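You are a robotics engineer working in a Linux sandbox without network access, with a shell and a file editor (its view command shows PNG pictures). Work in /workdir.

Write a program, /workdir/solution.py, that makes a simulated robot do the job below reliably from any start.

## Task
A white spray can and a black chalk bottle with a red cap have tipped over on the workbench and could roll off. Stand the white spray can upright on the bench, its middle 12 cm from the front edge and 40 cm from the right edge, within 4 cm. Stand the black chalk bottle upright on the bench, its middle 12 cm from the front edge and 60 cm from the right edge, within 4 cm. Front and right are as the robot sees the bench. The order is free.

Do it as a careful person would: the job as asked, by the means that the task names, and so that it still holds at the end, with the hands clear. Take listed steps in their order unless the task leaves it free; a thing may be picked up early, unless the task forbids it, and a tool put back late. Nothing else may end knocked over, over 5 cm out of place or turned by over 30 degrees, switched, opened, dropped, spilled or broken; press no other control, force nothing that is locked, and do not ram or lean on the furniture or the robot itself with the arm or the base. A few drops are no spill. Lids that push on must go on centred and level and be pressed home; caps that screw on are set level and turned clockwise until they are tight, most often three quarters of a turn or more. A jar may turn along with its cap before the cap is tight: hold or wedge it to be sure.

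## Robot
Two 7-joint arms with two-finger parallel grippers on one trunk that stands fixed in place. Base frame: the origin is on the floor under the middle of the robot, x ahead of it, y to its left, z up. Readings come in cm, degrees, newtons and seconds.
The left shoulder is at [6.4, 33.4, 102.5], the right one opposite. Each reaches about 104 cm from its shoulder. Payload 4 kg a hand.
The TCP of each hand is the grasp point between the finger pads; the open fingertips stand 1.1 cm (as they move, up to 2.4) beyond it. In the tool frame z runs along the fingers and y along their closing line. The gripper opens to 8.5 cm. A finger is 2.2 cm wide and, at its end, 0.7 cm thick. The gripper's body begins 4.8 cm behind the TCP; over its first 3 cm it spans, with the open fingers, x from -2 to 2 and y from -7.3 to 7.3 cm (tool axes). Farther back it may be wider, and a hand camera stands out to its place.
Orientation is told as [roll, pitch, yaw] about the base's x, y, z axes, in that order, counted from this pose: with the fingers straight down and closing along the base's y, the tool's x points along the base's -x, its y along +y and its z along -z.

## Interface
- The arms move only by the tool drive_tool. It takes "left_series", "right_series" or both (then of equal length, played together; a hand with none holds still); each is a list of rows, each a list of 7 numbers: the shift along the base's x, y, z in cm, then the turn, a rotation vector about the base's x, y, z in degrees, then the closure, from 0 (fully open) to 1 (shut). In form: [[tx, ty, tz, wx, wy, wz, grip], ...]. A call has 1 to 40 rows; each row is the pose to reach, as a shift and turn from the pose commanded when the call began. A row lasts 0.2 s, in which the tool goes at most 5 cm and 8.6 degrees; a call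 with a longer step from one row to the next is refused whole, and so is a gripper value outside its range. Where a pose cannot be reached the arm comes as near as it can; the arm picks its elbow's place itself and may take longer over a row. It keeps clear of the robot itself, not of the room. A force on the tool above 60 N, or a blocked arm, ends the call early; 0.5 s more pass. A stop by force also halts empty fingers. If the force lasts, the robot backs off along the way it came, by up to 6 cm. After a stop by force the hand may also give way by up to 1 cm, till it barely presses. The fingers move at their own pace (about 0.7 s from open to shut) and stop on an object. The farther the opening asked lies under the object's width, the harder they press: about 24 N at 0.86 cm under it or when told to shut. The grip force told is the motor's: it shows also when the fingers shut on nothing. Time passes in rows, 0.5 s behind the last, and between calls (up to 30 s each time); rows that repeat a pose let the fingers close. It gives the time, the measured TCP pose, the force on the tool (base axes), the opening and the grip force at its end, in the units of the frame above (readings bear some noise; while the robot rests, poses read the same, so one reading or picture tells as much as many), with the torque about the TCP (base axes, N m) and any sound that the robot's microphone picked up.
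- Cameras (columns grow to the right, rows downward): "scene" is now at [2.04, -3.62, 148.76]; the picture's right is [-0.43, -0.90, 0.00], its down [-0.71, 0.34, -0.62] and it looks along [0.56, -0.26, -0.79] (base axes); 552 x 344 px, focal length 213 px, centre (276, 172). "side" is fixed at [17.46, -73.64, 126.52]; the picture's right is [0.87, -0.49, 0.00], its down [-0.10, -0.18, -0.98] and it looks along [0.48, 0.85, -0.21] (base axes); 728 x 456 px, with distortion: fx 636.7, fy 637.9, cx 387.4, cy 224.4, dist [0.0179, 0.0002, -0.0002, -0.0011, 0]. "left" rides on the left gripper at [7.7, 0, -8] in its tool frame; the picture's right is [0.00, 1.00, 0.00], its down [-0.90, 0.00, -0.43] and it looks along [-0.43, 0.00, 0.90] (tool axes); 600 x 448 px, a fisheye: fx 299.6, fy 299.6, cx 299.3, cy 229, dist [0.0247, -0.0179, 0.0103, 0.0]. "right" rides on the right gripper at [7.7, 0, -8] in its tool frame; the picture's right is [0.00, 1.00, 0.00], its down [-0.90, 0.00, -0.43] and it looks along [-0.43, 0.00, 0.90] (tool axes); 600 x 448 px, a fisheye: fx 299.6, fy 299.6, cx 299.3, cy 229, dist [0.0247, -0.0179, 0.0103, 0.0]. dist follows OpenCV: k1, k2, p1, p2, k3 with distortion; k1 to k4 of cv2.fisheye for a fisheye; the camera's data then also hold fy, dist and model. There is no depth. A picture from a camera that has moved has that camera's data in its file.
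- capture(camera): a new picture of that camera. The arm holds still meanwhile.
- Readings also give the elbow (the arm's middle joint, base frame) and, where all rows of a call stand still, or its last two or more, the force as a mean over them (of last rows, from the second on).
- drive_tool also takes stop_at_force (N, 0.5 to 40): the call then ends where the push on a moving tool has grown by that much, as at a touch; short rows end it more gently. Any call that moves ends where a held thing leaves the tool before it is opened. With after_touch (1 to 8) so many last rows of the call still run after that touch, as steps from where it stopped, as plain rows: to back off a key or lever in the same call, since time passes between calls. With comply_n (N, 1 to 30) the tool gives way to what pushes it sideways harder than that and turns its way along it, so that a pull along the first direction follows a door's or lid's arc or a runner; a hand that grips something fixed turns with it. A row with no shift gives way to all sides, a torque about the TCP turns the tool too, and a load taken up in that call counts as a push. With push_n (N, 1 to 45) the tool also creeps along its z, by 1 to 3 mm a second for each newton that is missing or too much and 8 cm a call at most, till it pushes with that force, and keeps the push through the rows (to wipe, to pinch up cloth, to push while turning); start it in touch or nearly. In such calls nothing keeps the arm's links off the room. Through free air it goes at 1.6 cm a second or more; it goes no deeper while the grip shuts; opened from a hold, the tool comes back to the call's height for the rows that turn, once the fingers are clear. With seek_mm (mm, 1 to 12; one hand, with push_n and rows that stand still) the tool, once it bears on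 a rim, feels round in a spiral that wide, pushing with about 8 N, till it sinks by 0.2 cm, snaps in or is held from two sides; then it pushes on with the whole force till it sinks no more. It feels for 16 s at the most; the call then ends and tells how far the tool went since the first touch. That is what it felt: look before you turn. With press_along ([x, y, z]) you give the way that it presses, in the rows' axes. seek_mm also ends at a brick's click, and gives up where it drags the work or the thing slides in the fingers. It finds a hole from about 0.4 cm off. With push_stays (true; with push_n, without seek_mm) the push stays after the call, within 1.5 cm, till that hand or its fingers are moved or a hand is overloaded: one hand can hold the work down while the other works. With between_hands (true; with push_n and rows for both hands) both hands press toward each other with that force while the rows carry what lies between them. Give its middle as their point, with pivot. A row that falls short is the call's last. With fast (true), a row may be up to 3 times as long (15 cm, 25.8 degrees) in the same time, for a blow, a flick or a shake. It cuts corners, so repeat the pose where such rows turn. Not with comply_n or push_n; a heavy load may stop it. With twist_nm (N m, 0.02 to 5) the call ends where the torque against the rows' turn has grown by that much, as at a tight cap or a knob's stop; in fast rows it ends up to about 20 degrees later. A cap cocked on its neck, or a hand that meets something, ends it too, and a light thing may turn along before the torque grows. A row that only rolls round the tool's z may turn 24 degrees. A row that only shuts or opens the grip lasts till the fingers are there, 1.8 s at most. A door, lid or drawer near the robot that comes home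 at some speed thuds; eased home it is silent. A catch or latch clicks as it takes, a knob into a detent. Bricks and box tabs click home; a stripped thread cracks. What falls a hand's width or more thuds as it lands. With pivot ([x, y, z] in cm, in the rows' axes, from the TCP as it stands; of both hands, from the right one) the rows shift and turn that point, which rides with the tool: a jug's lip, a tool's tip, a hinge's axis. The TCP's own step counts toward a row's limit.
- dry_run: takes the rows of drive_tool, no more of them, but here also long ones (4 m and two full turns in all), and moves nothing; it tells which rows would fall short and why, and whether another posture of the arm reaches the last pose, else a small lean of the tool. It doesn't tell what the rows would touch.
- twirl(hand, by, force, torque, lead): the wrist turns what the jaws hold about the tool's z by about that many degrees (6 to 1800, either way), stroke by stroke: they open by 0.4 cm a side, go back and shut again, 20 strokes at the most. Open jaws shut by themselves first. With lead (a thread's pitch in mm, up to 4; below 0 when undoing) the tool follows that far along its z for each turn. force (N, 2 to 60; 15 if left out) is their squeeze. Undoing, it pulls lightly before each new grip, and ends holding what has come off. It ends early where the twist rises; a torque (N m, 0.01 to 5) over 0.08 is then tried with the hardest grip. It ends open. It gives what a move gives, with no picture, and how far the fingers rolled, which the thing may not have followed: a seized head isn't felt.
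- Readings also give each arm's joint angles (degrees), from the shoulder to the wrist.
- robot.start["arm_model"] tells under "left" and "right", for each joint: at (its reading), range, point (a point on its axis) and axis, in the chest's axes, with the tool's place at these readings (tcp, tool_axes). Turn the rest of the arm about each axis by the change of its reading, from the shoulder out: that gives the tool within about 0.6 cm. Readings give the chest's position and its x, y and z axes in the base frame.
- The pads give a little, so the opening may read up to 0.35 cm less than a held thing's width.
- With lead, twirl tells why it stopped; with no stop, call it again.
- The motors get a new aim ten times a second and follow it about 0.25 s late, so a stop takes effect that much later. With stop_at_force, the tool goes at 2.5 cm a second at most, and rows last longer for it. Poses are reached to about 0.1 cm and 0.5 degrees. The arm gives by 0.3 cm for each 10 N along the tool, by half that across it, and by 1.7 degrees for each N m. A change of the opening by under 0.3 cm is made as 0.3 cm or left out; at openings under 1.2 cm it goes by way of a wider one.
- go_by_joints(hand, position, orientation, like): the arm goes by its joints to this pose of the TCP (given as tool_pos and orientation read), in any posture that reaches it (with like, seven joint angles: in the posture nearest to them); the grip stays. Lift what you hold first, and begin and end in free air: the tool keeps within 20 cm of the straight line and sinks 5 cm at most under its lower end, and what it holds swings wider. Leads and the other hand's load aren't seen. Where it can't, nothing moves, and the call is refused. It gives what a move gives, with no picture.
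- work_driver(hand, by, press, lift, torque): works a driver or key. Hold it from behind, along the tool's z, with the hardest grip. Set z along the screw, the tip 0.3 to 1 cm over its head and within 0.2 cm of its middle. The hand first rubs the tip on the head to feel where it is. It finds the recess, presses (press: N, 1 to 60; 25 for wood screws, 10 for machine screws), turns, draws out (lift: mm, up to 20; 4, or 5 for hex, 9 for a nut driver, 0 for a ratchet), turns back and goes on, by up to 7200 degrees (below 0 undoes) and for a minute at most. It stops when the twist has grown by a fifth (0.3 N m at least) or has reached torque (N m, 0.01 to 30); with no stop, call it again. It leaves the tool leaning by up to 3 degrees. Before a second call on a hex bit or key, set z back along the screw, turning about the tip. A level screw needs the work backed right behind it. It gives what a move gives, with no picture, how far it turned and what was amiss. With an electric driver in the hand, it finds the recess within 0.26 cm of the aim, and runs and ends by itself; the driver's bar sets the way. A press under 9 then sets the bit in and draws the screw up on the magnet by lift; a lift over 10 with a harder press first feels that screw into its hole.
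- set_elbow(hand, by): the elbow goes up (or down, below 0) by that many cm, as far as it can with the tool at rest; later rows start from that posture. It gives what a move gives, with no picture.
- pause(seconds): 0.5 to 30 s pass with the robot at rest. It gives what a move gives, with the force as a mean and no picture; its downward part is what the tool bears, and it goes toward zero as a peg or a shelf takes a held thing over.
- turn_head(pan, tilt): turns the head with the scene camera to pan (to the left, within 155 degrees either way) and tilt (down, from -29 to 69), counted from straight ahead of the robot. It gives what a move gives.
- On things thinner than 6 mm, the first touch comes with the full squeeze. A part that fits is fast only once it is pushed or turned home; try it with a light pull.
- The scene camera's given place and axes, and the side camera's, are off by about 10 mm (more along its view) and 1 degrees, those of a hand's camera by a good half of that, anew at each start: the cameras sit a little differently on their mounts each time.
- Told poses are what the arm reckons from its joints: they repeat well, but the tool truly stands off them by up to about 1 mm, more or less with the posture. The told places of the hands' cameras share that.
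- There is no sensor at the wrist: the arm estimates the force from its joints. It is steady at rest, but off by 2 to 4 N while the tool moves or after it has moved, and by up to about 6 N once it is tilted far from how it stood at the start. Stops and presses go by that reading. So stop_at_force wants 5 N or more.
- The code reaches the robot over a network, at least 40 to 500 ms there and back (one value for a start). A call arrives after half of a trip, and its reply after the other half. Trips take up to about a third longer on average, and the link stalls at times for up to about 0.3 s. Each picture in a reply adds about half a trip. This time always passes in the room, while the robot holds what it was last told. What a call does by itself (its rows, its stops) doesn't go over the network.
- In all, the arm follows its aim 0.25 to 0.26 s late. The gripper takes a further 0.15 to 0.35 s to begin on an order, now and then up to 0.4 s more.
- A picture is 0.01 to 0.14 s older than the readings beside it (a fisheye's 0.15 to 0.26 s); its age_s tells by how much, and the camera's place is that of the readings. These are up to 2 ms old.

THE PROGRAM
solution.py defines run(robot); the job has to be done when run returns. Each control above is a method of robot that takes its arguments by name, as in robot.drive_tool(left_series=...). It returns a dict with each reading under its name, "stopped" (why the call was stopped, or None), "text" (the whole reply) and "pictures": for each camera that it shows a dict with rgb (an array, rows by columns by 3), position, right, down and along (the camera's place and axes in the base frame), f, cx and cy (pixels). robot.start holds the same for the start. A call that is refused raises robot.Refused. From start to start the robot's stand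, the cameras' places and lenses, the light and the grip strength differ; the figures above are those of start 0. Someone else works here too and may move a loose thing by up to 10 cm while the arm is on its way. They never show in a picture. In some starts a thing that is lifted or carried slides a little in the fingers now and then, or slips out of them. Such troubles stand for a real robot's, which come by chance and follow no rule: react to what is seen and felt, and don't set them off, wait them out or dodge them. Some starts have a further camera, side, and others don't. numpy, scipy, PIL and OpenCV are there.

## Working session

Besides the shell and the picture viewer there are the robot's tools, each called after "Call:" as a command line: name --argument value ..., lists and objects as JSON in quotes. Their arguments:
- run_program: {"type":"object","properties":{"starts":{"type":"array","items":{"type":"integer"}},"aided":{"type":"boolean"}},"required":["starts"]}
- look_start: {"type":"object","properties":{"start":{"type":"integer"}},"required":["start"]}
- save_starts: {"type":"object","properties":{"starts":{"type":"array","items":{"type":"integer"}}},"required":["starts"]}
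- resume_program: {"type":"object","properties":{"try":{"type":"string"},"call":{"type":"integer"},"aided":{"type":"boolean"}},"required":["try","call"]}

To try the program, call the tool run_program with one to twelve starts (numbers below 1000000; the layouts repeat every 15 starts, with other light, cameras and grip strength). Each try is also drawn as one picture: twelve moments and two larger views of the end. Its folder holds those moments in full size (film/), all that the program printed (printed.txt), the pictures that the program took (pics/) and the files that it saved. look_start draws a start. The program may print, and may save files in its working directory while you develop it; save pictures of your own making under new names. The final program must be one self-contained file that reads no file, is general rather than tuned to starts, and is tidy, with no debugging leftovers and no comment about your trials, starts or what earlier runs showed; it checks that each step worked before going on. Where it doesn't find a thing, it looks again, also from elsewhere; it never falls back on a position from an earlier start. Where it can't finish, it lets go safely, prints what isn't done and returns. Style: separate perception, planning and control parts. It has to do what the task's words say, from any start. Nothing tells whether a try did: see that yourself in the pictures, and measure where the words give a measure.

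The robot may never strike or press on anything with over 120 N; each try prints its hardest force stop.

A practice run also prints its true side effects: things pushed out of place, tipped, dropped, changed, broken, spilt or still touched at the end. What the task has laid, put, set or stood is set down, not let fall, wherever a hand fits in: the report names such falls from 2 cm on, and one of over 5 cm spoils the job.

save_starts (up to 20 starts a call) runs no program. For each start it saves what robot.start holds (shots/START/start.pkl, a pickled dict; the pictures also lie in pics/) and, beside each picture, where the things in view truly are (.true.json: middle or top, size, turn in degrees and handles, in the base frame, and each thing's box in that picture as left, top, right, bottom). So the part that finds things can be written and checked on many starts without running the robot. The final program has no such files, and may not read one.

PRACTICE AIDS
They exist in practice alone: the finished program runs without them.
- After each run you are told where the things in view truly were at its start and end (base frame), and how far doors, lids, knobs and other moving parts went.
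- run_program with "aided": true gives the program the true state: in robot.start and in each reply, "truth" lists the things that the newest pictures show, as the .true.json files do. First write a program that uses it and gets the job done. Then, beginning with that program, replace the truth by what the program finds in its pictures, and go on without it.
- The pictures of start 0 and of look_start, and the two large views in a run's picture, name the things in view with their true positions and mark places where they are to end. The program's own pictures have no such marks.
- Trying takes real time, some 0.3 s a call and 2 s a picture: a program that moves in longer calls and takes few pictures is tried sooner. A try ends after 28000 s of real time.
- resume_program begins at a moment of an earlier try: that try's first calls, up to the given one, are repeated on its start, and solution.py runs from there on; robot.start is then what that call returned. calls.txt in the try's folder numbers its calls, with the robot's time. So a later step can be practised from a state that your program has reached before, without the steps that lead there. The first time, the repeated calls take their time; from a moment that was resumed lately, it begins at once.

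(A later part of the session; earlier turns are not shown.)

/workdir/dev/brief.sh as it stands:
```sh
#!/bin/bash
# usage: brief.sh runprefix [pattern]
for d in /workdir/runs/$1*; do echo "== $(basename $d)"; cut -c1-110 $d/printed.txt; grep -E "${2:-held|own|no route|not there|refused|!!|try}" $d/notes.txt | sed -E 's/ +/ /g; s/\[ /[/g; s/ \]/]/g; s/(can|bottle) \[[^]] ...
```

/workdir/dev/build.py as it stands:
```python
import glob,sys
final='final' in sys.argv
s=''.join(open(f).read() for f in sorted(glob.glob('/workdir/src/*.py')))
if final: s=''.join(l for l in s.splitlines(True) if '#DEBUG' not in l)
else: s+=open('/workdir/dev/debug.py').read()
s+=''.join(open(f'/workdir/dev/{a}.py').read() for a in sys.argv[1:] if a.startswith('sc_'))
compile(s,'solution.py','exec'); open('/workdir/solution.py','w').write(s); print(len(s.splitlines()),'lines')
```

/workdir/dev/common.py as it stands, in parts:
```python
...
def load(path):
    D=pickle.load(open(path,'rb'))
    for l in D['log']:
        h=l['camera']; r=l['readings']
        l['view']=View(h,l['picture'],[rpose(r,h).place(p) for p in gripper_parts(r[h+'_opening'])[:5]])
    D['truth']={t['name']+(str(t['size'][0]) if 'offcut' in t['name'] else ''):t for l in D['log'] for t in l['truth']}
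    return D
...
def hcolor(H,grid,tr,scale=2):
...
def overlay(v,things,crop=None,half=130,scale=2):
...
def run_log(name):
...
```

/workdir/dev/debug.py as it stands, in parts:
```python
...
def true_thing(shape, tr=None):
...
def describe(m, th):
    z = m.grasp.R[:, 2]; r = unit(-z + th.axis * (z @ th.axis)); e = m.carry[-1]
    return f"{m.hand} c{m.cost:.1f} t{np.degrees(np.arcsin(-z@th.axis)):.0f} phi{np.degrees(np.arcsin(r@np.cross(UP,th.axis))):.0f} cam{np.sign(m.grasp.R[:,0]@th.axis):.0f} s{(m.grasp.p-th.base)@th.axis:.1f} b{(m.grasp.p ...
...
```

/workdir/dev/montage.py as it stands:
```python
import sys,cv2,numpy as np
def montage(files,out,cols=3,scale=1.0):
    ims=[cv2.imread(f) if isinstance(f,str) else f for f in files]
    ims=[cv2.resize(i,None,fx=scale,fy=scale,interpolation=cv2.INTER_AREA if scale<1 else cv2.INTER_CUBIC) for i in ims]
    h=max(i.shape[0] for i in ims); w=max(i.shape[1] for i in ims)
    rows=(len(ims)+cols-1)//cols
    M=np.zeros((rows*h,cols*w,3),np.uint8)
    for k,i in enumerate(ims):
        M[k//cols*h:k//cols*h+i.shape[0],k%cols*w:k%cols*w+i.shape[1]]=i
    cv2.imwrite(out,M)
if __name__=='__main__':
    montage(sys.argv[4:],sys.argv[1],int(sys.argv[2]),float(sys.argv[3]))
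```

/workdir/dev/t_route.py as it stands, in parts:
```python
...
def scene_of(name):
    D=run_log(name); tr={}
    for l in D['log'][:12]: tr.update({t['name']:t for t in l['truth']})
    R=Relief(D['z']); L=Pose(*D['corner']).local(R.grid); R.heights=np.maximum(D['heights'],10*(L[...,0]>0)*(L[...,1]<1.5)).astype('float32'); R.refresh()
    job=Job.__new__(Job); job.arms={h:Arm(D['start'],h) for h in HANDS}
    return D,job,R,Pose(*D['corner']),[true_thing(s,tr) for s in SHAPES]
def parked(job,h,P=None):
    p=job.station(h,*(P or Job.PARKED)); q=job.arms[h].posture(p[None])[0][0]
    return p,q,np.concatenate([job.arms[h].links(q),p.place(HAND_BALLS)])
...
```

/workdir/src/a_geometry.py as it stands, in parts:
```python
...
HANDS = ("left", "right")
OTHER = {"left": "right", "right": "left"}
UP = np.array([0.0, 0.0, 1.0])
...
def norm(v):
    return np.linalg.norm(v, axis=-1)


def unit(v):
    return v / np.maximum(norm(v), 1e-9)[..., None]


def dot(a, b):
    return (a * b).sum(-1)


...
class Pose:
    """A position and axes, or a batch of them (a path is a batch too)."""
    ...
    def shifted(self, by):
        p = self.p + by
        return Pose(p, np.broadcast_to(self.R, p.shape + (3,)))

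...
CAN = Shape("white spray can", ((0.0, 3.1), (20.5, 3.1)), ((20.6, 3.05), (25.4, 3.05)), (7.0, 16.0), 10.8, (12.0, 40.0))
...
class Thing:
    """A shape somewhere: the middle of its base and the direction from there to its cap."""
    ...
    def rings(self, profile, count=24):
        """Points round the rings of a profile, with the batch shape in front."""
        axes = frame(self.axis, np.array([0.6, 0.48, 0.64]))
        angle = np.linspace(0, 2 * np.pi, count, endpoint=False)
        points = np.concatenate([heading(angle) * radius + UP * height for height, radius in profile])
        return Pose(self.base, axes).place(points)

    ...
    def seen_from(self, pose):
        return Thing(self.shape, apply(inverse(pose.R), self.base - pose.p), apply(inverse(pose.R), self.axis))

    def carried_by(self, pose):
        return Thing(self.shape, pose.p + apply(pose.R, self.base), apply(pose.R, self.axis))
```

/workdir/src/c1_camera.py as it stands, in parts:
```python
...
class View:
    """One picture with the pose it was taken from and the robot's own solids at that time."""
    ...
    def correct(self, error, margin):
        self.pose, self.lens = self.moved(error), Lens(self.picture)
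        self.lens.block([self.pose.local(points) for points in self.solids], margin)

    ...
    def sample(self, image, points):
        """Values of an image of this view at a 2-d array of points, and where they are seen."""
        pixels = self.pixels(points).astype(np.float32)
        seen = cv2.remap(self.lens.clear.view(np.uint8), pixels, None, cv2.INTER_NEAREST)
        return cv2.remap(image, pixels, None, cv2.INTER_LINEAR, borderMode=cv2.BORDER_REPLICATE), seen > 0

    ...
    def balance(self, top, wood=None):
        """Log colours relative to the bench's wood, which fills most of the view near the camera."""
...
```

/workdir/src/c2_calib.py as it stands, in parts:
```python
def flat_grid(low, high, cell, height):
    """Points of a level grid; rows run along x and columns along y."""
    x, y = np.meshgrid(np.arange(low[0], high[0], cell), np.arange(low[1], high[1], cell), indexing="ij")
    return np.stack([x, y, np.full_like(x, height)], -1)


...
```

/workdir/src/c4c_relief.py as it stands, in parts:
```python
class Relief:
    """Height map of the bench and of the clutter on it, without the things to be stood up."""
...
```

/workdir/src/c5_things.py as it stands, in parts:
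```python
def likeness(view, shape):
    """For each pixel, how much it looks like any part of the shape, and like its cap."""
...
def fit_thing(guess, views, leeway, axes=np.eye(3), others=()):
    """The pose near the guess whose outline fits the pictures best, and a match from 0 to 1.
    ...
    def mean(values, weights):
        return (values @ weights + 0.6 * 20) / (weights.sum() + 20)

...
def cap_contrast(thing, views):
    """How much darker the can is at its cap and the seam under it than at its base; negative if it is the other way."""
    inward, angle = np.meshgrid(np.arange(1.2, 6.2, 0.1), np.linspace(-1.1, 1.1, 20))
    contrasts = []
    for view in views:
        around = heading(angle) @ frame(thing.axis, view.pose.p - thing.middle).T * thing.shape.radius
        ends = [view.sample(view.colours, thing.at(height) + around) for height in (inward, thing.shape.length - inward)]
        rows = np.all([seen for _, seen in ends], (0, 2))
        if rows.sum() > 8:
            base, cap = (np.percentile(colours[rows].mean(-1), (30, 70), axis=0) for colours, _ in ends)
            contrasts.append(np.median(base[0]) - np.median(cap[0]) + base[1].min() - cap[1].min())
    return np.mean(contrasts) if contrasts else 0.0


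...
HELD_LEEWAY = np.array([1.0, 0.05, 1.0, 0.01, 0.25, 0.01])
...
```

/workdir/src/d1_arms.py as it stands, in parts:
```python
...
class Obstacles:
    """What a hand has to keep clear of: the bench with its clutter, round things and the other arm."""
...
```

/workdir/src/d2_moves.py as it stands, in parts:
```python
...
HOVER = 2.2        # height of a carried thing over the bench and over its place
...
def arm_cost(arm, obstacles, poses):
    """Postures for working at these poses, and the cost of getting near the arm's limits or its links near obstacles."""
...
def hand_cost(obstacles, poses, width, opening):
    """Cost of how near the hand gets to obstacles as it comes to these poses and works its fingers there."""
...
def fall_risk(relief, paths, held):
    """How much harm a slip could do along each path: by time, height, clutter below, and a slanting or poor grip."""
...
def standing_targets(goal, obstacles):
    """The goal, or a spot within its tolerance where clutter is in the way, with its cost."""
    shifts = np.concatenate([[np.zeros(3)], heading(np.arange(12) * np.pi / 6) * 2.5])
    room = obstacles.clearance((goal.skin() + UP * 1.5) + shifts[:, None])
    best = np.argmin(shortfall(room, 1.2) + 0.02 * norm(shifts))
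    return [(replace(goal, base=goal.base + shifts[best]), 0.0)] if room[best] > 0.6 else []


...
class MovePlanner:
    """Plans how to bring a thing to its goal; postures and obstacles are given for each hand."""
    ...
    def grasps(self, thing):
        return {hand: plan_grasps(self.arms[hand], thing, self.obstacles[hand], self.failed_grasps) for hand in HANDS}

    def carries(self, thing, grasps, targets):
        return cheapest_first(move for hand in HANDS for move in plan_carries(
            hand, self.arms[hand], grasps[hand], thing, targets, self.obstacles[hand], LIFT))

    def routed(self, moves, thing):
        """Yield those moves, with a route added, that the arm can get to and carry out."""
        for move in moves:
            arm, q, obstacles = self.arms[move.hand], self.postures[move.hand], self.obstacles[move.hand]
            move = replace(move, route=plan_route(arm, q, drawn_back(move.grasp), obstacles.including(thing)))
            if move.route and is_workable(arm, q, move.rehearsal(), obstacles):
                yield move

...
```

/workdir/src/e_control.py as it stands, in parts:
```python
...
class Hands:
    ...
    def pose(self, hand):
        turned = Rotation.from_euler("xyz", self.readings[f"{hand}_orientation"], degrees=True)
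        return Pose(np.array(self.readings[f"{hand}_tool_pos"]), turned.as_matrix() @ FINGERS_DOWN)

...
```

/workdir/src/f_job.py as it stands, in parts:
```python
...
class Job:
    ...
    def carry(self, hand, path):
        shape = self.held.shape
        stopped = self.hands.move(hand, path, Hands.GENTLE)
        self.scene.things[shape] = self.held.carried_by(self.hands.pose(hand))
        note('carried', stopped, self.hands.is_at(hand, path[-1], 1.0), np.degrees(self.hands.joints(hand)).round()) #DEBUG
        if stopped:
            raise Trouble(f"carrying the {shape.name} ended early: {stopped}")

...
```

```bash
cd /workdir; sed -i 's/(30, 70), axis=0) for colours, _ in ends/(30, 50), axis=0) for colours, _ in ends/' src/c5_things.py; cd dev; python - <<'E'
from common import *
seen=set()
for p in sorted(glob.glob('/workdir/runs/0*/log.pkl')):
    name=p.split('/')[3]; n=name.split('start')[1]
    if n in seen: continue
    D=pickle.load(open(p,'rb'))
    if not D.get('cal'): continue
    seen.add(n); z,e,w=D['cal']
    S=pickle.load(open(f'/workdir/shots/{n}/start.pkl','rb'))
    def bench(S,h):
        v=View(h,S['pictures'][h],[]); c=Pose(*D['corner']).p
        val,s=v.sample(v.rgb,flat_grid(c+(2,5,0),c+(12,120,0),0.5,z)); return np.median(val[s],0).round() if s.sum()>20 else None
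    print(n,*[(h[0],(np.exp(w[h])-8).round(),bench(S,h)) for h in HANDS])
E
```

```text
0 ('l', array([167., 143., 118.], dtype=float32), array([166., 141., 116.], dtype=float32)) ('r', array([176., 160., 131.], dtype=float32), array([193., 176., 146.], dtype=float32))
1 ('l', array([250., 203., 154.], dtype=float32), array([254., 219., 168.], dtype=float32)) ('r', array([240., 188., 110.], dtype=float32), array([252., 216., 131.], dtype=float32))
2 ('l', array([183., 146., 107.], dtype=float32), array([202., 161., 117.], dtype=float32)) ('r', array([167., 138., 104.], dtype=float32), array([212., 178., 137.], dtype=float32))
3 ('l', array([231., 186., 133.], dtype=float32), array([210., 167., 118.], dtype=float32)) ('r', array([202., 164., 116.], dtype=float32), array([223., 181., 130.], dtype=float32))
4 ('l', array([189., 152., 112.], dtype=float32), array([199., 160., 118.], dtype=float32)) ('r', array([177., 137.,  97.], dtype=float32), array([222., 174., 128.], dtype=float32))
5 ('l', array([167., 139., 105.], dtype=float32), array([173., 144., 109.], dtype=float32)) ('r', array([178., 149., 111.], dtype=float32), array([202., 170., 130.], dtype=float32))
6 ('l', array([189., 156., 113.], dtype=float32), array([178., 147., 105.], dtype=float32)) ('r', array([170., 143., 105.], dtype=float32), array([196., 167., 126.], dtype=float32))
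7 ('l', array([228., 186., 142.], dtype=float32), array([222., 181., 139.], dtype=float32)) ('r', array([182., 150., 114.], dtype=float32), array([195., 162., 125.], dtype=float32))
8 ('l', array([196., 164., 125.], dtype=float32), array([189., 157., 119.], dtype=float32)) ('r', array([173., 141., 106.], dtype=float32), array([207., 171., 133.], dtype=float32))
10 ('l', array([211., 171., 126.], dtype=float32), array([215., 177., 133.], dtype=float32)) ('r', array([204., 161., 122.], dtype=float32), array([215., 176., 135.], dtype=float32))
11 ('l', array([201., 168., 136.], dtype=float32), array([200., 167., 133.], dtype=float32)) ('r', array([169., 147., 119.], dtype=float32), array([204., 179., 147.], dtype=float32))
9 ('l', array([189., 155., 117.], dtype=float32), array([205., 167., 127.], dtype=float32)) ('r', array([254., 232., 179.], dtype=float32), array([254., 254., 205.], dtype=float32))
12 ('l', array([210., 174., 135.], dtype=float32), array([208., 171., 131.], dtype=float32)) ('r', array([196., 155., 117.], dtype=float32), array([220., 178., 138.], dtype=float32))
13 ('l', array([231., 201., 163.], dtype=float32), array([248., 216., 174.], dtype=float32)) ('r', array([204., 176., 143.], dtype=float32), array([227., 201., 164.], dtype=float32))
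14 ('l', array([186., 147., 105.], dtype=float32), array([188., 147., 105.], dtype=float32)) ('r', array([181., 149., 108.], dtype=float32), array([203., 169., 125.], dtype=float32))
```

```bash
cd /workdir/dev; cat > t_expo.py <<'E'
from common import *
import json
rows=[]
for f in glob.glob('/workdir/shots/*/start.pkl'):
    S=pickle.load(open(f,'rb')); n=f.split('/')[3]
    tr=json.load(open(glob.glob(f'/workdir/shots/{n}/**/*scene*.true.json',recursive=True)[0])); tr=tr if isinstance(tr,list) else tr['things']
    b=[t for t in tr if t['name']=='assembly bench'][0]; c=np.array(b['top'])-(45,100,0)
    for h in HANDS:
        v=View(h,S['pictures'][h],[]); val,s=v.sample(v.rgb,flat_grid(c+(4,5,0),c+(12,120,0),0.5,c[2]))
        if s.sum()>20: rows.append((*np.median(val[s],0).round().astype(int).tolist(),n,h[0]))
rows.sort(key=lambda r:-r[2]); print(len(rows)); print(rows[:14]); print(rows[-5:])
rows.sort(key=lambda r:r[2]/r[0]); print(rows[:3],rows[-6:])
E
python t_expo.py
```

```text
Traceback (most recent call last):
  File "/workdir/dev/t_expo.py", line 7, in <module>
    b=[t for t in tr if t['name']=='assembly bench'][0]; c=np.array(b['top'])-(45,100,0)
      ~~~~~~~~~~~~~~~~~~~~~~~~~~~~~~~~~~~~~~~~~~~~~~^^^
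IndexError: list index out of range
```

```bash
cd /workdir/dev; python - <<'E'
s=open('t_expo.py').read()
s=s.replace("""    tr=json.load(open(glob.glob(f'/workdir/shots/{n}/**/*scene*.true.json',recursive=True)[0])); tr=tr if isinstance(tr,list) else tr['things']
    b=[t for t in tr if t['name']=='assembly bench'][0]; c=np.array(b['top'])-(45,100,0)
""","""    c=np.array([42,-70,88.]) if int(n)%15 in (0,3,6) else np.array([47,-60,88.])
""")
open('t_expo.py','w').write(s)
E
python t_expo.py
```

```text
80
[(254, 254, 216, '17', 'r'), (254, 254, 205, '9', 'r'), (253, 226, 178, '15', 'r'), (245, 214, 175, '1003', 'r'), (249, 217, 174, '13', 'l'), (254, 220, 168, '1', 'l'), (253, 221, 165, '1000', 'l'), (228, 202, 165, '13', 'r'), (253, 207, 158, '1001', 'r'), (237, 203, 158, '15', 'l'), (207, 182, 153, '19', 'r'), (242, 203, 153, '28', 'r'), (238, 192, 150, '1004', 'r'), (217, 187, 150, '1003', 'l')]
[(188, 148, 106, '14', 'l'), (185, 149, 105, '50007', 'l'), (162, 138, 105, '16', 'l'), (175, 142, 103, '20', 'r'), (169, 138, 102, '23', 'l')]
[(215, 155, 109, '1001', 'l'), (252, 216, 131, '1', 'r'), (211, 167, 118, '3', 'l')] [(228, 202, 165, '13', 'r'), (204, 179, 148, '11', 'r'), (207, 182, 153, '19', 'r'), (194, 176, 147, '0', 'r'), (254, 254, 205, '9', 'r'), (254, 254, 216, '17', 'r')]
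```

Call:
save_starts --starts '[2000,2001,2002,2003,2004,2005,2006,2007,2008,2009,2010,2011,2012,2013,2014,2015,2016,2017,2018,2019]'

```text
shots/2000: start.pkl, pics/000_scene.true.json, pics/000_right.true.json, pics/000_left.true.json, pics/000_side.true.json
shots/2001: start.pkl, pics/000_scene.true.json, pics/000_right.true.json, pics/000_left.true.json, pics/000_side.true.json
shots/2002: start.pkl, pics/000_scene.true.json, pics/000_right.true.json, pics/000_left.true.json, pics/000_side.true.json
shots/2003: start.pkl, pics/000_scene.true.json, pics/000_right.true.json, pics/000_left.true.json, pics/000_side.true.json
shots/2004: start.pkl, pics/000_scene.true.json, pics/000_right.true.json, pics/000_left.true.json, pics/000_side.true.json
shots/2005: start.pkl, pics/000_scene.true.json, pics/000_right.true.json, pics/000_left.true.json, pics/000_side.true.json
shots/2006: start.pkl, pics/000_scene.true.json, pics/000_right.true.json, pics/000_left.true.json, pics/000_side.true.json
shots/2007: start.pkl, pics/000_scene.true.json, pics/000_right.true.json, pics/000_left.true.json, pics/000_side.true.json
shots/2008: start.pkl, pics/000_scene.true.json, pics/000_right.true.json, pics/000_left.true.json, pics/000_side.true.json
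shots/2009: start.pkl, pics/000_scene.true.json, pics/000_right.true.json, pics/000_left.true.json, pics/000_side.true.json
shots/2010: start.pkl, pics/000_scene.true.json, pics/000_right.true.json, pics/000_left.true.json, pics/000_side.true.json
shots/2011: start.pkl, pics/000_scene.true.json, pics/000_right.true.json, pics/000_left.true.json, pics/000_side.true.json
shots/2012: start.pkl, pics/000_scene.true.json, pics/000_right.true.json, pics/000_left.true.json, pics/000_side.true.json
shots/2013: start.pkl, pics/000_scene.true.json, pics/000_right.true.json, pics/000_left.true.json, pics/000_side.true.json
shots/2014: start.pkl, pics/000_scene.true.json, pics/000_right.true.json, pics/000_left.true.json, pics/000_side.true.json
shots/2015: start.pkl, pics/000_scene.true.json, pics/000_right.true.json, pics/000_left.true.json, pics/000_side.true.json
shots/2016: start.pkl, pics/000_scene.true.json, pics/000_right.true.json, pics/000_left.true.json, pics/000_side.true.json
shots/2017: start.pkl, pics/000_scene.true.json, pics/000_right.true.json, pics/000_left.true.json, pics/000_side.true.json
shots/2018: start.pkl, pics/000_scene.true.json, pics/000_right.true.json, pics/000_left.true.json, pics/000_side.true.json
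shots/2019: start.pkl, pics/000_scene.true.json, pics/000_right.true.json, pics/000_left.true.json, pics/000_side.true.json
```

```bash
cd /workdir/dev; python t_expo.py; cd ..; python dev/build.py
```

```text
120
[(254, 254, 216, '17', 'r'), (254, 254, 205, '9', 'r'), (254, 225, 179, '2014', 'r'), (253, 226, 178, '15', 'r'), (245, 214, 175, '1003', 'r'), (249, 217, 174, '13', 'l'), (254, 220, 168, '1', 'l'), (253, 221, 165, '1000', 'l'), (228, 202, 165, '13', 'r'), (232, 200, 161, '2019', 'r'), (240, 203, 160, '2003', 'l'), (234, 201, 159, '2018', 'r'), (253, 207, 158, '1001', 'r'), (237, 203, 158, '15', 'l')]
[(169, 138, 102, '23', 'l'), (181, 144, 101, '2011', 'l'), (159, 130, 97, '2013', 'l'), (173, 136, 96, '2000', 'l'), (154, 123, 91, '2009', 'l')]
[(215, 155, 109, '1001', 'l'), (252, 216, 131, '1', 'r'), (193, 150, 105, '2011', 'r')] [(204, 179, 148, '11', 'r'), (207, 182, 153, '19', 'r'), (204, 189, 153, '2004', 'r'), (194, 176, 147, '0', 'r'), (254, 254, 205, '9', 'r'), (254, 254, 216, '17', 'r')]
1772 lines
```

Call:
run_program --starts '[17,2009,1001,2004]' --aided true

```text
start 17: the program ran to its end; ended at 392 s after 145 calls; force stops 0; side effects: none; picture: runs/015_start17/film.png
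truly, at the start (base frame, cm): fly spray can middle [77.3, -0.7, 91.1], turned 39.0 degrees; assembly bench top [92.0, 35.0, 88.0], turned 90.0 degrees; chalk bottle middle [85.2, 13.4, 90.5], turned -159.0 degrees; floor offcut middle [64.0, 22.0, 88.9], turned 90.0 degrees; fly spray cap middle [70.3, 8.0, 91.1], turned 39.0 degrees; floor offcut middle [70.0, -20.0, 88.9], turned 90.0 degrees; waste elbow middle [74.6, 22.4, 90.3], turned 89.0 degrees
truly, at the end (base frame, cm): fly spray can middle [59.0, -24.7, 99.8], turned 74.0 degrees; assembly bench top [92.0, 35.0, 88.0], turned 90.0 degrees; chalk bottle middle [59.1, -4.7, 93.3], turned 112.0 degrees; fly spray cap middle [59.0, -24.7, 110.9], turned 74.0 degrees
truly, parts that move: dowel slides from 0 (shut) to 14 (open) mm: 0 at the start, 0 to 0 on the way, 0 at the end; bench impact driver chuck turns from 0 (shut) to 360 (open) degrees: -0 at the start, -0 to -0 on the way, -0 at the end; bench impact driver trigger slides from 0 (shut) to 7 (open) mm: -0 at the start, -0 to -0 on the way, -0 at the end; bench drill chuck turns from 0 (shut) to 360 (open) degrees: -0 at the start, -0 to -0 on the way, -0 at the end; bench drill direction switch slides from -4 (shut) to 4 (open) mm: 4 at the start, 4 to 4 on the way, 4 at the end; bench drill trigger slides from 0 (shut) to 7 (open) mm: -0 at the start, -0 to -0 on the way, -0 at the end; first old screw head turns from 0 (shut) to 360 (open) degrees: -0 at the start, -0 to -0 on the way, -0 at the end; second old screw head turns from 0 (shut) to 360 (open) degrees: -0 at the start, -0 to -0 on the way, -0 at the end

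start 2009: the program ran to its end; ended at 550 s after 198 calls; force stops 0; side effects: none; picture: runs/015_start2009/film.png
truly, at the start (base frame, cm): fly spray can middle [77.3, -0.7, 91.1], turned 39.0 degrees; assembly bench top [92.0, 35.0, 88.0], turned 90.0 degrees; chalk bottle middle [85.2, 13.4, 90.5], turned -159.0 degrees; floor offcut middle [64.0, 22.0, 88.9], turned 90.0 degrees; fly spray cap middle [70.3, 8.0, 91.1], turned 39.0 degrees; waste elbow middle [74.6, 22.4, 90.3], turned 89.0 degrees
truly, at the end (base frame, cm): fly spray can middle [59.0, -24.5, 99.8], turned 61.0 degrees; assembly bench top [92.0, 35.0, 88.0], turned 90.0 degrees; chalk bottle middle [59.1, -4.9, 93.3], turned 139.0 degrees; fly spray cap middle [59.0, -24.5, 110.9], turned 61.0 degrees
truly, parts that move: dowel slides from 0 (shut) to 14 (open) mm: 0 at the start, 0 to 0 on the way, 0 at the end; bench impact driver chuck turns from 0 (shut) to 360 (open) degrees: -0 at the start, -0 to -0 on the way, -0 at the end; bench impact driver trigger slides from 0 (shut) to 7 (open) mm: -0 at the start, -0 to -0 on the way, -0 at the end; bench drill chuck turns from 0 (shut) to 360 (open) degrees: -0 at the start, -0 to -0 on the way, -0 at the end; bench drill trigger slides from 0 (shut) to 7 (open) mm: -0 at the start, -0 to -0 on the way, -0 at the end; first old screw head turns from 0 (shut) to 360 (open) degrees: -0 at the start, -0 to -0 on the way, -0 at the end; bench drill direction switch slides from -4 (shut) to 4 (open) mm: 4 at the start, 4 to 4 on the way, 4 at the end; second old screw head turns from 0 (shut) to 360 (open) degrees: -0 at the start, -0 to -0 on the way, -0 at the end
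Setback: the arm cannot carry the black chalk bottle with this grasp.
Setback: carrying the black chalk bottle ended early: stopped in row 6 (left hand): the held thing left the tool; the commanded pose is now the measured one.

start 1001: the program ran to its end; ended at 601 s after 232 calls; force stops 0; side effects: none; picture: runs/015_start1001/film.png
truly, at the start (base frame, cm): fly spray can middle [77.3, 4.3, 91.1], turned 39.0 degrees; assembly bench top [92.0, 40.0, 88.0], turned 90.0 degrees; chalk bottle middle [85.2, 18.4, 90.5], turned -159.0 degrees; fly spray cap middle [70.3, 13.0, 91.1], turned 39.0 degrees; floor offcut middle [64.0, 27.0, 88.9], turned 90.0 degrees
truly, at the end (base frame, cm): fly spray can middle [59.3, -19.7, 99.8], turned 105.0 degrees; assembly bench top [92.0, 40.0, 88.0], turned 90.0 degrees; chalk bottle middle [59.2, 0.1, 93.3], turned -126.0 degrees; fly spray cap middle [59.3, -19.7, 110.9], turned 105.0 degrees
truly, parts that move: dowel slides from 0 (shut) to 14 (open) mm: 0 at the start, 0 to 0 on the way, 0 at the end; bench impact driver chuck turns from 0 (shut) to 360 (open) degrees: -0 at the start, -0 to -0 on the way, -0 at the end; bench drill chuck turns from 0 (shut) to 360 (open) degrees: -0 at the start, -0 to -0 on the way, -0 at the end; bench drill direction switch slides from -4 (shut) to 4 (open) mm: 4 at the start, 4 to 4 on the way, 4 at the end; bench drill trigger slides from 0 (shut) to 7 (open) mm: -0 at the start, -0 to -0 on the way, -0 at the end; second old screw head turns from 0 (shut) to 360 (open) degrees: -0 at the start, -0 to -0 on the way, -0 at the end; first old screw head turns from 0 (shut) to 360 (open) degrees: -0 at the start, -0 to -0 on the way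, -0 at the end; front right screw slides from 0 (shut) to 22 (open) mm: 0 at the start, 0 to 0 on the way, 0 at the end
Setback: carrying the white spray can ended early: stopped in row 4 (right hand): the held thing left the tool; the commanded pose is now the measured one.
Setback: carrying the black chalk bottle ended early: stopped in row 8 (left hand): the held thing left the tool; the commanded pose is now the measured one.
Setback: carrying the black chalk bottle ended early: stopped in row 11 (left hand): the held thing left the tool; the commanded pose is now the measured one.

start 2004: the program ran to its end; ended at 537 s after 197 calls; force stops 0; side effects: none; picture: runs/015_start2004/film.png
truly, at the start (base frame, cm): fly spray can middle [77.3, 4.3, 91.1], turned 39.0 degrees; assembly bench top [92.0, 40.0, 88.0], turned 90.0 degrees; chalk bottle middle [85.2, 18.4, 90.5], turned -159.0 degrees; fly spray cap middle [70.3, 13.0, 91.1], turned 39.0 degrees; floor offcut middle [64.0, 27.0, 88.9], turned 90.0 degrees; floor offcut middle [70.0, -15.0, 88.9], turned 90.0 degrees; waste elbow middle [74.6, 27.4, 90.3], turned 89.0 degrees
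truly, at the end (base frame, cm): fly spray can middle [60.4, -17.3, 99.8], turned -20.0 degrees; assembly bench top [92.0, 40.0, 88.0], turned 90.0 degrees; chalk bottle middle [59.0, 0.0, 93.3], turned 115.0 degrees; fly spray cap middle [60.4, -17.3, 110.9], turned -20.0 degrees
truly, parts that move: dowel slides from 0 (shut) to 14 (open) mm: 0 at the start, 0 to 0 on the way, 0 at the end; bench impact driver chuck turns from 0 (shut) to 360 (open) degrees: -0 at the start, -0 to -0 on the way, -0 at the end; bench drill chuck turns from 0 (shut) to 360 (open) degrees: -0 at the start, -0 to -0 on the way, -0 at the end; bench drill trigger slides from 0 (shut) to 7 (open) mm: -0 at the start, -0 to -0 on the way, -0 at the end; bench drill direction switch slides from -4 (shut) to 4 (open) mm: 4 at the start, 4 to 4 on the way, 4 at the end; second old screw head turns from 0 (shut) to 360 (open) degrees: -0 at the start, -0 to -0 on the way, -0 at the end; first old screw head turns from 0 (shut) to 360 (open) degrees: -0 at the start, -0 to -0 on the way, -0 at the end; front right screw slides from 0 (shut) to 22 (open) mm: 0 at the start, 0 to 0 on the way, 0 at the end
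Setback: the white spray can cannot be set down properly.
Setback: carrying the white spray can ended early: stopped in row 6 (right hand): the held thing left the tool; the commanded pose is now the measured one.
```

```bash
cd /workdir; dev/brief.sh 015_start2004 "held|own|no route|not there|refused|!!|try|lowered|inspected can|confirm" 170 60
```

```text
== 015_start2004
Setback: the white spray can cannot be set down properly.
Setback: carrying the white spray can ended early: stopped in row 6 (right hand): the held thing left the tool
90s v14 inspected can
102s v14 try left c5.3 t30 phi-0 cam-1 s11.5 b0.3 o8.4 tgt[63. -20. 91.][0. 1. 0.]
134s v15 confirm 0.92 0.1 can
141s v16 confirm 0.65 0.34 can inhand [0.4 0.1 0.8] [0.2 -29.9]
145s v17 own 0.62 sag -0.02 can inhand [0.4 0. 1.] [-0.7 -29.9]
153s v18 held 0.52 slid 3.55 6.0 can inhand [0.3 0.1 1.1] [-1.1 -30.]
188s v23 inspected can
198s v23 try right c0.4 t8 phi0 cam1 s11.5 b-0.5 o8.4 tgt[59. -20. 101.][0. 0. 1.]
207s v24 confirm 0.92 0.24 can
213s v25 confirm 0.91 0.28 can inhand [-0.7 0.1 -0.1] [-0.1 -7.6]
218s v25 !! OUT row 6
218s v25 carried OUT row 6
239s v30 inspected can
248s v30 try right c0.7 t8 phi0 cam1 s9.3 b-0.5 o8.4 tgt[60. -18. 101.][0. 0. 1.]
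256s v31 confirm 0.93 0.47 can
262s v32 confirm 0.64 0.3 can inhand [1.5 0.1 -0.4] [-0.2 -7.4]
274s v33 held 0.91 slid 0.62 6.03 can inhand [1.5 0.1 -0.2] [0.1 -7.3]
279s v33 lowered touch [0.02 -0.01 1.76] [2.3, 0.8, -1.3]
279s v34 held 0.91 slid 0.07 6.03 can inhand [1.5 0. -0.2] [0.1 -7.3]
303s v38 inspected can
343s v43 try left c9.9 t-15 phi-21 cam1 s2.8 b1.1 o7.3 tgt[59. 0. 91.][-0.9 -0.5 0.]
377s v44 confirm 0.9 0.05 bottle
385s v45 confirm 0.9 0.1 bottle inhand [1.1 0.1 1.8] [-0.8 15.2]
389s v46 own 0.93 sag 0.57 bottle inhand [1.1 0.1 2.] [-0.3 17.1]
393s v47 own 0.93 sag 0.6 bottle inhand [1.2 -0. 2.] [0.8 16.9]
399s v48 held 0.91 slid 0.69 4.96 bottle inhand [1.1 0. 2.] [0.1 17.2]
403s v48 lowered touch [0.08 0.03 1.92] [-0.8, 0.0, 1.7]
403s v49 held 0.84 slid 0.34 4.96 bottle inhand [1.1 0. 2.] [-0.1 16.4]
441s v54 try left c0.8 t45 phi-0 cam-1 s4.6 b0.3 o7.3 tgt[59. 0. 94.][0. 0. 1.]
453s v55 confirm 0.93 0.16 bottle
460s v56 confirm 0.64 0.23 bottle inhand [-0. 0.1 0.7] [-0.1 -44.9]
472s v57 held 0.61 slid 0.41 4.96 bottle inhand [-0.2 0.1 0.7] [-0.9 -45.1]
477s v57 lowered touch [-0.03 -0.05 1.46] [0.3, 0.7, 0.4]
477s v58 held 0.6 slid 0.22 4.96 bottle inhand [-0.1 -0. 0.7] [1.1 -44.9]
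528s v66 inspected can
```

```bash
cd /workdir; dev/brief.sh 015_start2009 "held|own|no route|not there|refused|!!|try|dry" 150 40;  dev/brief.sh 015_start17 "held|own|no route|not there|refused|!!|confirm" 100 40; grep -E "fits|scene|inspected" runs/015_start17/notes.txt | sed -E 's/ +/ /g; s/array//g; s/np.float64//g' | cut -c1-200 | head -8
```

```text
== 015_start2009
Setback: the arm cannot carry the black chalk bottle with this grasp.
Setback: carrying the black chalk bottle ended early: stopped in row 6 (left hand): the held thing left the to
102s v14 try right c4.5 t7 phi21 cam1 s9.2 b0.7 o8.4 tgt[59. -25. 101.][0. 0. 1.]
102s v14 dry every row is in reach
119s v16 dry every row is in reach
121s v17 own 0.64 sag 0.22 can inhand [1.7 -0.1 0.9] [0.8 -7.5]
124s v18 own 0.66 sag 0.23 can inhand [1.7 0. 0.9] [-0.1 -7.6]
134s v19 held 0.92 slid 0.42 6.0 can inhand [1.6 0. 0.8] [-1.3 -7.8]
139s v20 held 0.92 slid 0.11 6.0 can inhand [1.6 0. 0.8] [-0.1 -7.2]
197s v29 try left c10.1 t-15 phi-21 cam1 s3.4 b1.1 o7.3 tgt[59. -5. 91.][-0.9 -0.5 0.]
197s v29 dry every row is in reach
241s v31 dry every row is in reach
243s v32 own 0.93 sag 3.05 bottle inhand [0.1 0. 2.6] [-0.3 34.6]
278s v37 try left c9.5 t-15 phi-14 cam1 s2.8 b1.1 o7.3 tgt[59. -5. 91.][-0.9 -0.5 0.]
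278s v37 dry every row is in reach
322s v39 dry every row is in reach
323s v40 own 0.94 sag 0.56 bottle inhand [1.1 0. 1.7] [-0.1 19.1]
326s v40 !! OUT row 6
326s v40 carried OUT row 6
358s v45 try left c4.7 t-15 phi-7 cam1 s4.0 b0.7 o7.3 tgt[59. -5. 91.][-0.9 -0.5 0.]
358s v45 dry every row is in reach
401s v47 dry every row is in reach
403s v48 own 0.93 sag 0.23 bottle inhand [0.1 0.1 1.1] [-1.7 15.]
406s v49 own 0.92 sag 0.12 bottle inhand [0. -0.1 1.1] [0.5 15.3]
413s v50 held 0.86 slid 3.6 4.32 bottle inhand [-0.6 0. 3.5] [-7. 15.9]
415s v51 held 0.87 slid 0.18 4.32 bottle inhand [-0.6 0. 3.5] [-7.2 15.8]
454s v56 try left c0.8 t45 phi-0 cam-1 s4.6 b0.3 o7.3 tgt[59. -5. 94.][0. 0. 1.]
454s v56 dry every row is in reach
476s v58 dry every row is in reach
485s v59 held 0.65 slid 0.62 4.96 bottle inhand [-0. 0. 0.6] [0.8 -44.9]
490s v60 held 0.65 slid 0.33 4.96 bottle inhand [-0. -0. 0.7] [1.1 -44.5]
== 015_start17
108s v15 confirm 0.83 0.25 can
115s v16 confirm 0.69 0.68 can inhand [-0.4 -0. 0.7] [0.1 -7.8]
119s v17 own 0.88 sag 0.2 can inhand [-0.4 -0.1 0.8] [0.2 -7.7]
122s v18 own 0.76 sag 0.1 can inhand [-0.4 -0. 0.8] [0.4 -7.2]
132s v19 held 0.92 slid 0.15 6.08 can inhand [-0.3 0. 0.7] [-0.1 -7.6]
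136s v20 held 0.91 slid 0.11 6.08 can inhand [-0.4 -0.1 0.6] [-0. -7.6]
230s v30 confirm 0.9 0.13 bottle
237s v31 confirm 0.88 0.15 bottle inhand [1.1 0. 1.4] [-1. 15.2]
240s v32 own 0.92 sag 0.37 bottle inhand [1. 0.1 1.6] [-1.1 15.2]
244s v33 own 0.93 sag 0.33 bottle inhand [1.1 -0. 1.5] [0.9 14.9]
252s v34 held 0.93 slid 0.35 4.96 bottle inhand [1.1 -0. 1.6] [-0.9 15.3]
256s v35 held 0.9 slid 0.19 4.96 bottle inhand [1.1 -0. 1.5] [-0.8 15.2]
308s v41 confirm 0.92 0.2 bottle
315s v42 confirm 0.62 0.19 bottle inhand [0.1 -0. 0.4] [0.2 -45.]
327s v43 held 0.76 slid 0.45 4.96 bottle inhand [0.1 -0. 0.5] [0.1 -45.]
331s v44 held 0.7 slid 0.19 4.96 bottle inhand [0.1 -0. 0.5] [0.1 -44.9]
45s v9 fits [(([76.9, -0. , 91.4]), 0.87, (0.87)), (([105.1, -21.7, 91.3]), 0.46, (0.37)), (([104. , -12.2, 92.3]), 0.46, (0.46))]
45s v9 fits [(([85.3, 13.1, 90.6]), 0.75, (0.75)), (([ 81.7, -22.1, 89. ]), 0.35, (0.06)), (([103.2, 13.5, 87.1]), 0.18, (-0.31))]
45s v9 scene [ 47.15 -64.82 87.99] can [77. -0. 91.1] [-0.63 0.78 0. ] err [ 0.27 -0.01 -0. ] 0.0deg bottle [85.4 13.2 90.5] [ 0.35 -0.94 0. ] err [0.06 0.01 0.04] 0.8deg
90s v14 fits [(([77. , -0. , 91.1]), 0.86, (0.86)), (([72.1, 6.4, 89.6]), 0.54, (0.13)), (([77.1, -0.2, 91.1]), 0.84, (0.84))]
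90s v14 inspected can [77. -0.1 91.1] [-0.63 0.78 -0. ] err [ 0.23 -0.06 -0.01] 0.2deg
159s v24 fits [(([ 59.2, -24.7, 100.4]), 0.84, (0.84)), (([ 62.1, -18.5, 88.3]), 0.25, (-0.09)), (([ 62.2, -15.5, 89.1]), 0.27, (-0.37))]
159s v24 inspected can [ 59.1 -24.7 100.7] [-0. -0. 1.] err [ 0.12 -0.04 -0.01] 0.0deg
184s v29 fits [(([85.2, 13.1, 90.6]), 0.84, (0.84)), (([105.1, 14. , 84.5]), 0.25, (-0.5)), (([85.4, 13.1, 90.2]), 0.79, (0.75))]
```

```bash
cd /workdir/dev; cat t_mont.py; python - <<'E'
from common import *
D=run_log('015_start2004')
v=D['V'][18]; l=D['log'][18]; exp=Thing(CAN,*l['held'][1:]).carried_by(v.tool); t=true_thing(CAN,v.truth)
f,m=fit_thing(exp,[v],HELD_LEEWAY,v.tool.R); print(m,v.wood,v.pose.p,exp.middle,exp.axis)
a=overlay(v,[exp,f],None,130,1); b=cv2.cvtColor((likeness(v,CAN)[...,0]*255).astype('uint8'),cv2.COLOR_GRAY2BGR)
R=Relief(D['z']); H=D['heights'][80:320,200:560]
c=cv2.resize(hcolor(H,R.grid[80:320,200:560],{},2),(600,400))
top=np.hstack([a,b]); cv2.imwrite('m1.png',np.vstack([top,np.hstack([c,np.zeros_like(c)])]))
E
```

```text
import pickle,sys,numpy as np,cv2
L=pickle.load(open(f'/workdir/runs/{sys.argv[1]}/log.pkl','rb'))['log']
ims=[]
for i in map(int,sys.argv[2:]):
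    im=L[i]['picture']['rgb'][...,::-1].copy(); cv2.putText(im,f"v{i} {L[i]['camera']} {L[i]['readings']['time_s']:.0f}s",(5,20),0,0.6,(0,255,255),2); ims.append(im)
while len(ims)%2: ims.append(ims[0]*0)
cv2.imwrite('/workdir/dev/m1.png',np.vstack([np.hstack(ims[k:k+2]) for k in range(0,len(ims),2)]))
0.5210097960804285 [5.12 5.03 4.81] [ 68.6  -45.06 111.22] [ 62.96 -19.78  93.54] [-0.  1. -0.]
```

View /workdir/dev/m1.png

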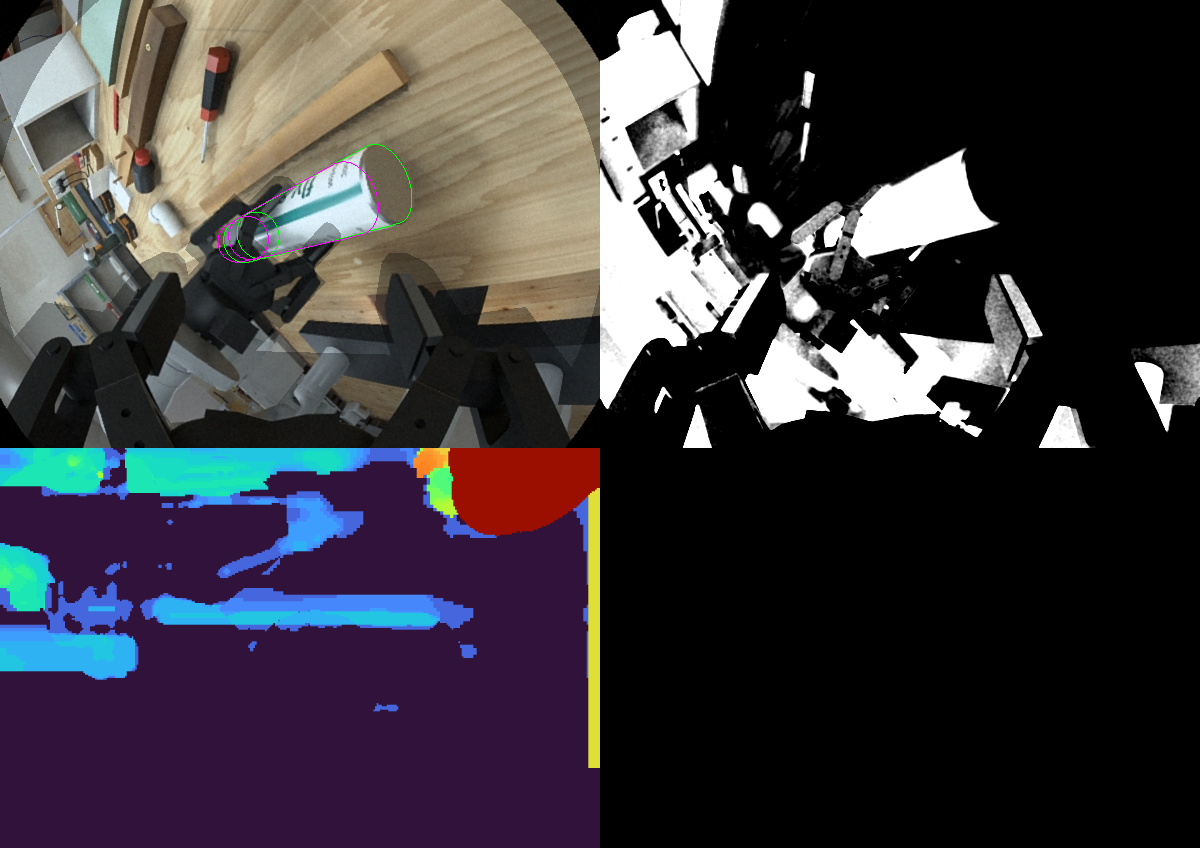

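```bash
cd /workdir/dev; cat > t_disc.py <<'E'
from common import *
out=[]
for p in sorted(glob.glob('/workdir/runs/01[2-5]*/log.pkl'))[int(sys.argv[1])::2]:
    D=pickle.load(open(p,'rb')); z,err_,wood=D['cal']; row=[]
    for i,l in enumerate(D['log']):
        tr={t['name']:t for t in l['truth']}; t=true_thing(CAN,tr) if 'fly spray can' in tr else None
        if t is None or dot(unit(np.array(l['picture']['position'])-t.base),t.axis)>-0.25 or norm(np.array(l['picture']['position'])-t.base)>55: continue
        h=l['camera']; v=View(h,l['picture'],l['solids']); v.correct(err_[h],0.3); v.balance(z,wood[h])
        val,seen=v.sample(likeness(v,CAN),t.rings([(0,.5),(0,1.2),(0,2.0)])[None])
        if seen.mean()>0.8: row.append(round(float(val[seen][:,0].mean()),2))
    print(p.split('/')[3],row)
E
(python t_disc.py 0 > o0.txt & python t_disc.py 1 > o1.txt; wait); cat o0.txt o1.txt
```

```text
012_start12 []
012_start14 []
013_start0 []
013_start2 []
013_start5 []
015_start1001 []
015_start2004 [0.0]
012_start13 []
012_start9 []
013_start1 []
013_start4 []
013_start6 []
015_start17 []
015_start2009 []
```

```bash
cd /workdir; dev/brief.sh 015_start1001 "held|own|no route|not there|refused|!!|try" 150 60; cd dev; cat > t_direct.py <<'E'
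from t_route import *
for name in sys.argv[1:]:
    D,job,R,corner,(can,bot)=scene_of(name)
    goal=Thing(CAN,corner.p+corner.R@(*CAN.place,0.),UP)
    ob={h:Obstacles(R,[bot],parked(job,OTHER[h])[2]) for h in HANDS}
    P=MovePlanner(job.arms,{h:parked(job,h)[1] for h in HANDS},ob,[])
    G=P.grasps(can); M=P.carries(can,G,standing_targets(goal,ob['left'])); print(name,[(h,np.sort(G[h].cost)[:3].round(1)) for h in HANDS])
    for m in M[:4]:
        arm=job.arms[m.hand]; place=m.carry[-1].shifted(-UP*HOVER)[None]; held=can.seen_from(m.grasp[None,None])
        print('  ',describe(m,can)[:70],'armgrasp',arm_cost(arm,ob[m.hand],m.grasp[None])[1].round(1),'armplace',arm_cost(arm,ob[m.hand],place)[1].round(1),'hand',hand_cost(ob[m.hand],m.grasp[None],6.2,m.opening).round(1),hand_cost(ob[m.hand],place,6.2,8.4).round(1),'fall',(0.04*fall_risk(R,m.carry[None],held)).round(1), bool(next(P.routed([m],can),None)))
E
python t_direct.py 015_start2004 015_start1001 013_start4 012_start9
```

```text
== 015_start1001
Setback: carrying the white spray can ended early: stopped in row 4 (right hand): the held thing left the tool
Setback: carrying the black chalk bottle ended early: stopped in row 8 (left hand): the held thing left the to
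Setback: carrying the black chalk bottle ended early: stopped in row 11 (left hand): the held thing left the t
101s v14 try right c6.0 t15 phi21 cam1 s11.5 b1.1 o8.4 tgt[59. -20. 101.][0. 0. 1.]
119s v16 !! OUT row 4
119s v16 carried OUT row 4
151s v21 try right c4.9 t15 phi21 cam1 s9.3 b0.7 o8.4 tgt[59. -20. 101.][0. 0. 1.]
170s v24 own 0.61 sag 0.6 can inhand [1.8 0. 0.6] [0.3 -15.1]
173s v25 own 0.62 sag 0.7 can inhand [1.9 0. 0.7] [-0.4 -13.]
182s v26 held 0.9 slid 0.69 6.01 can inhand [1.9 -0. 0.7] [-0. -12.9]
186s v27 held 0.9 slid 0.09 6.01 can inhand [1.8 0. 0.6] [-0.5 -12.9]
246s v36 try left c7.3 t-15 phi-21 cam1 s2.8 b1.1 o7.3 tgt[59. 0. 91.][-0.9 -0.5 0.]
292s v39 own 0.92 sag 0.29 bottle inhand [0.8 0.1 1.6] [-0.4 15.2]
295s v39 !! OUT row 8
295s v39 carried OUT row 8
313s v44 not there 5 bottle
342s v49 try left c4.4 t-8 phi-7 cam1 s4.0 b0.7 o7.3 tgt[59. -2. 91.][-1. -0. 0.]
386s v52 own 0.93 sag 0.21 bottle inhand [-0.1 -0. 0.9] [0.2 7.4]
389s v53 own 0.92 sag 0.37 bottle inhand [-0.1 -0. 0.9] [-0.2 7.6]
397s v54 held 0.86 slid 0.35 4.96 bottle inhand [-0.1 -0. 0.9] [-0.1 7.6]
401s v55 held 0.83 slid 0.58 4.96 bottle inhand [-0.1 0. 1.] [-0.1 7.6]
440s v60 try left c0.9 t45 phi0 cam-1 s4.6 b0.3 o7.3 tgt[59. 0. 94.][0. 0. 1.]
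467s v62 !! OUT row 11
467s v62 carried OUT row 11
504s v67 try left c1.0 t45 phi0 cam-1 s4.6 b0.3 o7.3 tgt[59. 0. 94.][0. 0. 1.]
538s v70 held 0.85 slid 0.34 4.96 bottle inhand [-0.1 -0. 0.6] [-0.2 -44.1]
542s v71 held 0.87 slid 0.07 4.96 bottle inhand [-0.1 -0. 0.6] [-0.4 -43.8]
015_start2004 [('left', array([0.4, 0.7, 0.7])), ('right', array([3.4, 3.4, 3.5]))]
   right c6.8 t15 phi21 cam1 s11.5 b1.1 o8.4 endz[-0.05  0.96 -0.26] tgt[ armgrasp [0.4] armplace [0.] hand [1.2] [0.] fall [2.7] True
   right c6.8 t22 phi21 cam1 s9.2 b1.1 o8.4 endz[-0.05  0.92 -0.38] tgt[  armgrasp [0.4] armplace [0.] hand [1.4] [0.] fall [2.3] True
   right c6.9 t15 phi21 cam-1 s11.5 b1.1 o8.4 endz[ 0.2   0.94 -0.26] tgt armgrasp [0.4] armplace [0.] hand [1.2] [0.] fall [2.7] True
   right c6.9 t15 phi21 cam1 s11.5 b1.1 o8.4 endz[ 0.2   0.94 -0.26] tgt[ armgrasp [0.4] armplace [0.] hand [1.2] [0.] fall [2.7] True
015_start1001 [('left', array([0.3, 0.7, 0.7])), ('right', array([2.8, 2.8, 3. ]))]
   right c6.0 t15 phi21 cam1 s9.2 b1.1 o8.4 endz[ 0.2   0.94 -0.26] tgt[  armgrasp [0.3] armplace [0.] hand [0.8] [0.] fall [2.3] True
   right c6.0 t15 phi21 cam1 s9.2 b1.1 o8.4 endz[-0.05  0.96 -0.26] tgt[  armgrasp [0.3] armplace [0.1] hand [0.8] [0.] fall [2.4] True
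   right c6.1 t8 phi21 cam1 s11.5 b1.1 o8.4 endz[ 0.45  0.88 -0.13] tgt[  armgrasp [0.4] armplace [0.] hand [0.4] [0.] fall [2.8] True
   right c6.2 t22 phi21 cam1 s11.5 b1.1 o8.4 endz[-0.05  0.92 -0.38] tgt[ armgrasp [0.1] armplace [0.] hand [1.3] [0.] fall [2.7] True
013_start4 [('left', array([0.6, 0.7, 0.7])), ('right', array([3.3, 3.3, 3.4]))]
   right c6.2 t15 phi21 cam1 s9.2 b1.1 o8.4 endz[-0.05  0.96 -0.26] tgt[  armgrasp [0.3] armplace [0.1] hand [0.9] [0.] fall [2.5] True
   right c6.3 t15 phi21 cam1 s9.2 b1.1 o8.4 endz[ 0.44  0.86 -0.26] tgt[  armgrasp [0.3] armplace [0.] hand [0.9] [0.] fall [2.7] True
   right c6.3 t22 phi21 cam1 s9.2 b1.1 o8.4 endz[-0.05  0.92 -0.38] tgt[  armgrasp [0.2] armplace [0.] hand [1.5] [0.] fall [2.3] True
   right c6.3 t15 phi21 cam1 s9.2 b1.1 o8.4 endz[ 0.2   0.94 -0.26] tgt[  armgrasp [0.3] armplace [0.] hand [0.9] [0.] fall [2.7] True
012_start9 [('left', array([0.4, 0.7, 0.7])), ('right', array([2.6, 2.6, 2.7]))]
   right c5.4 t15 phi21 cam1 s9.2 b0.7 o8.4 endz[-0.05  0.96 -0.26] tgt[  armgrasp [0.3] armplace [0.] hand [1.2] [0.] fall [2.1] True
   right c5.6 t22 phi21 cam1 s9.2 b1.1 o8.4 endz[-0.05  0.92 -0.38] tgt[  armgrasp [0.2] armplace [0.] hand [0.8] [0.] fall [2.3] True
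   right c5.6 t15 phi21 cam-1 s11.5 b1.1 o8.4 endz[ 0.2   0.94 -0.26] tgt armgrasp [0.2] armplace [0.] hand [0.4] [0.] fall [2.6] True
   right c5.7 t15 phi21 cam1 s11.5 b1.1 o8.4 endz[ 0.44  0.86 -0.26] tgt[ armgrasp [0.2] armplace [0.] hand [0.4] [0.] fall [2.9] True
```

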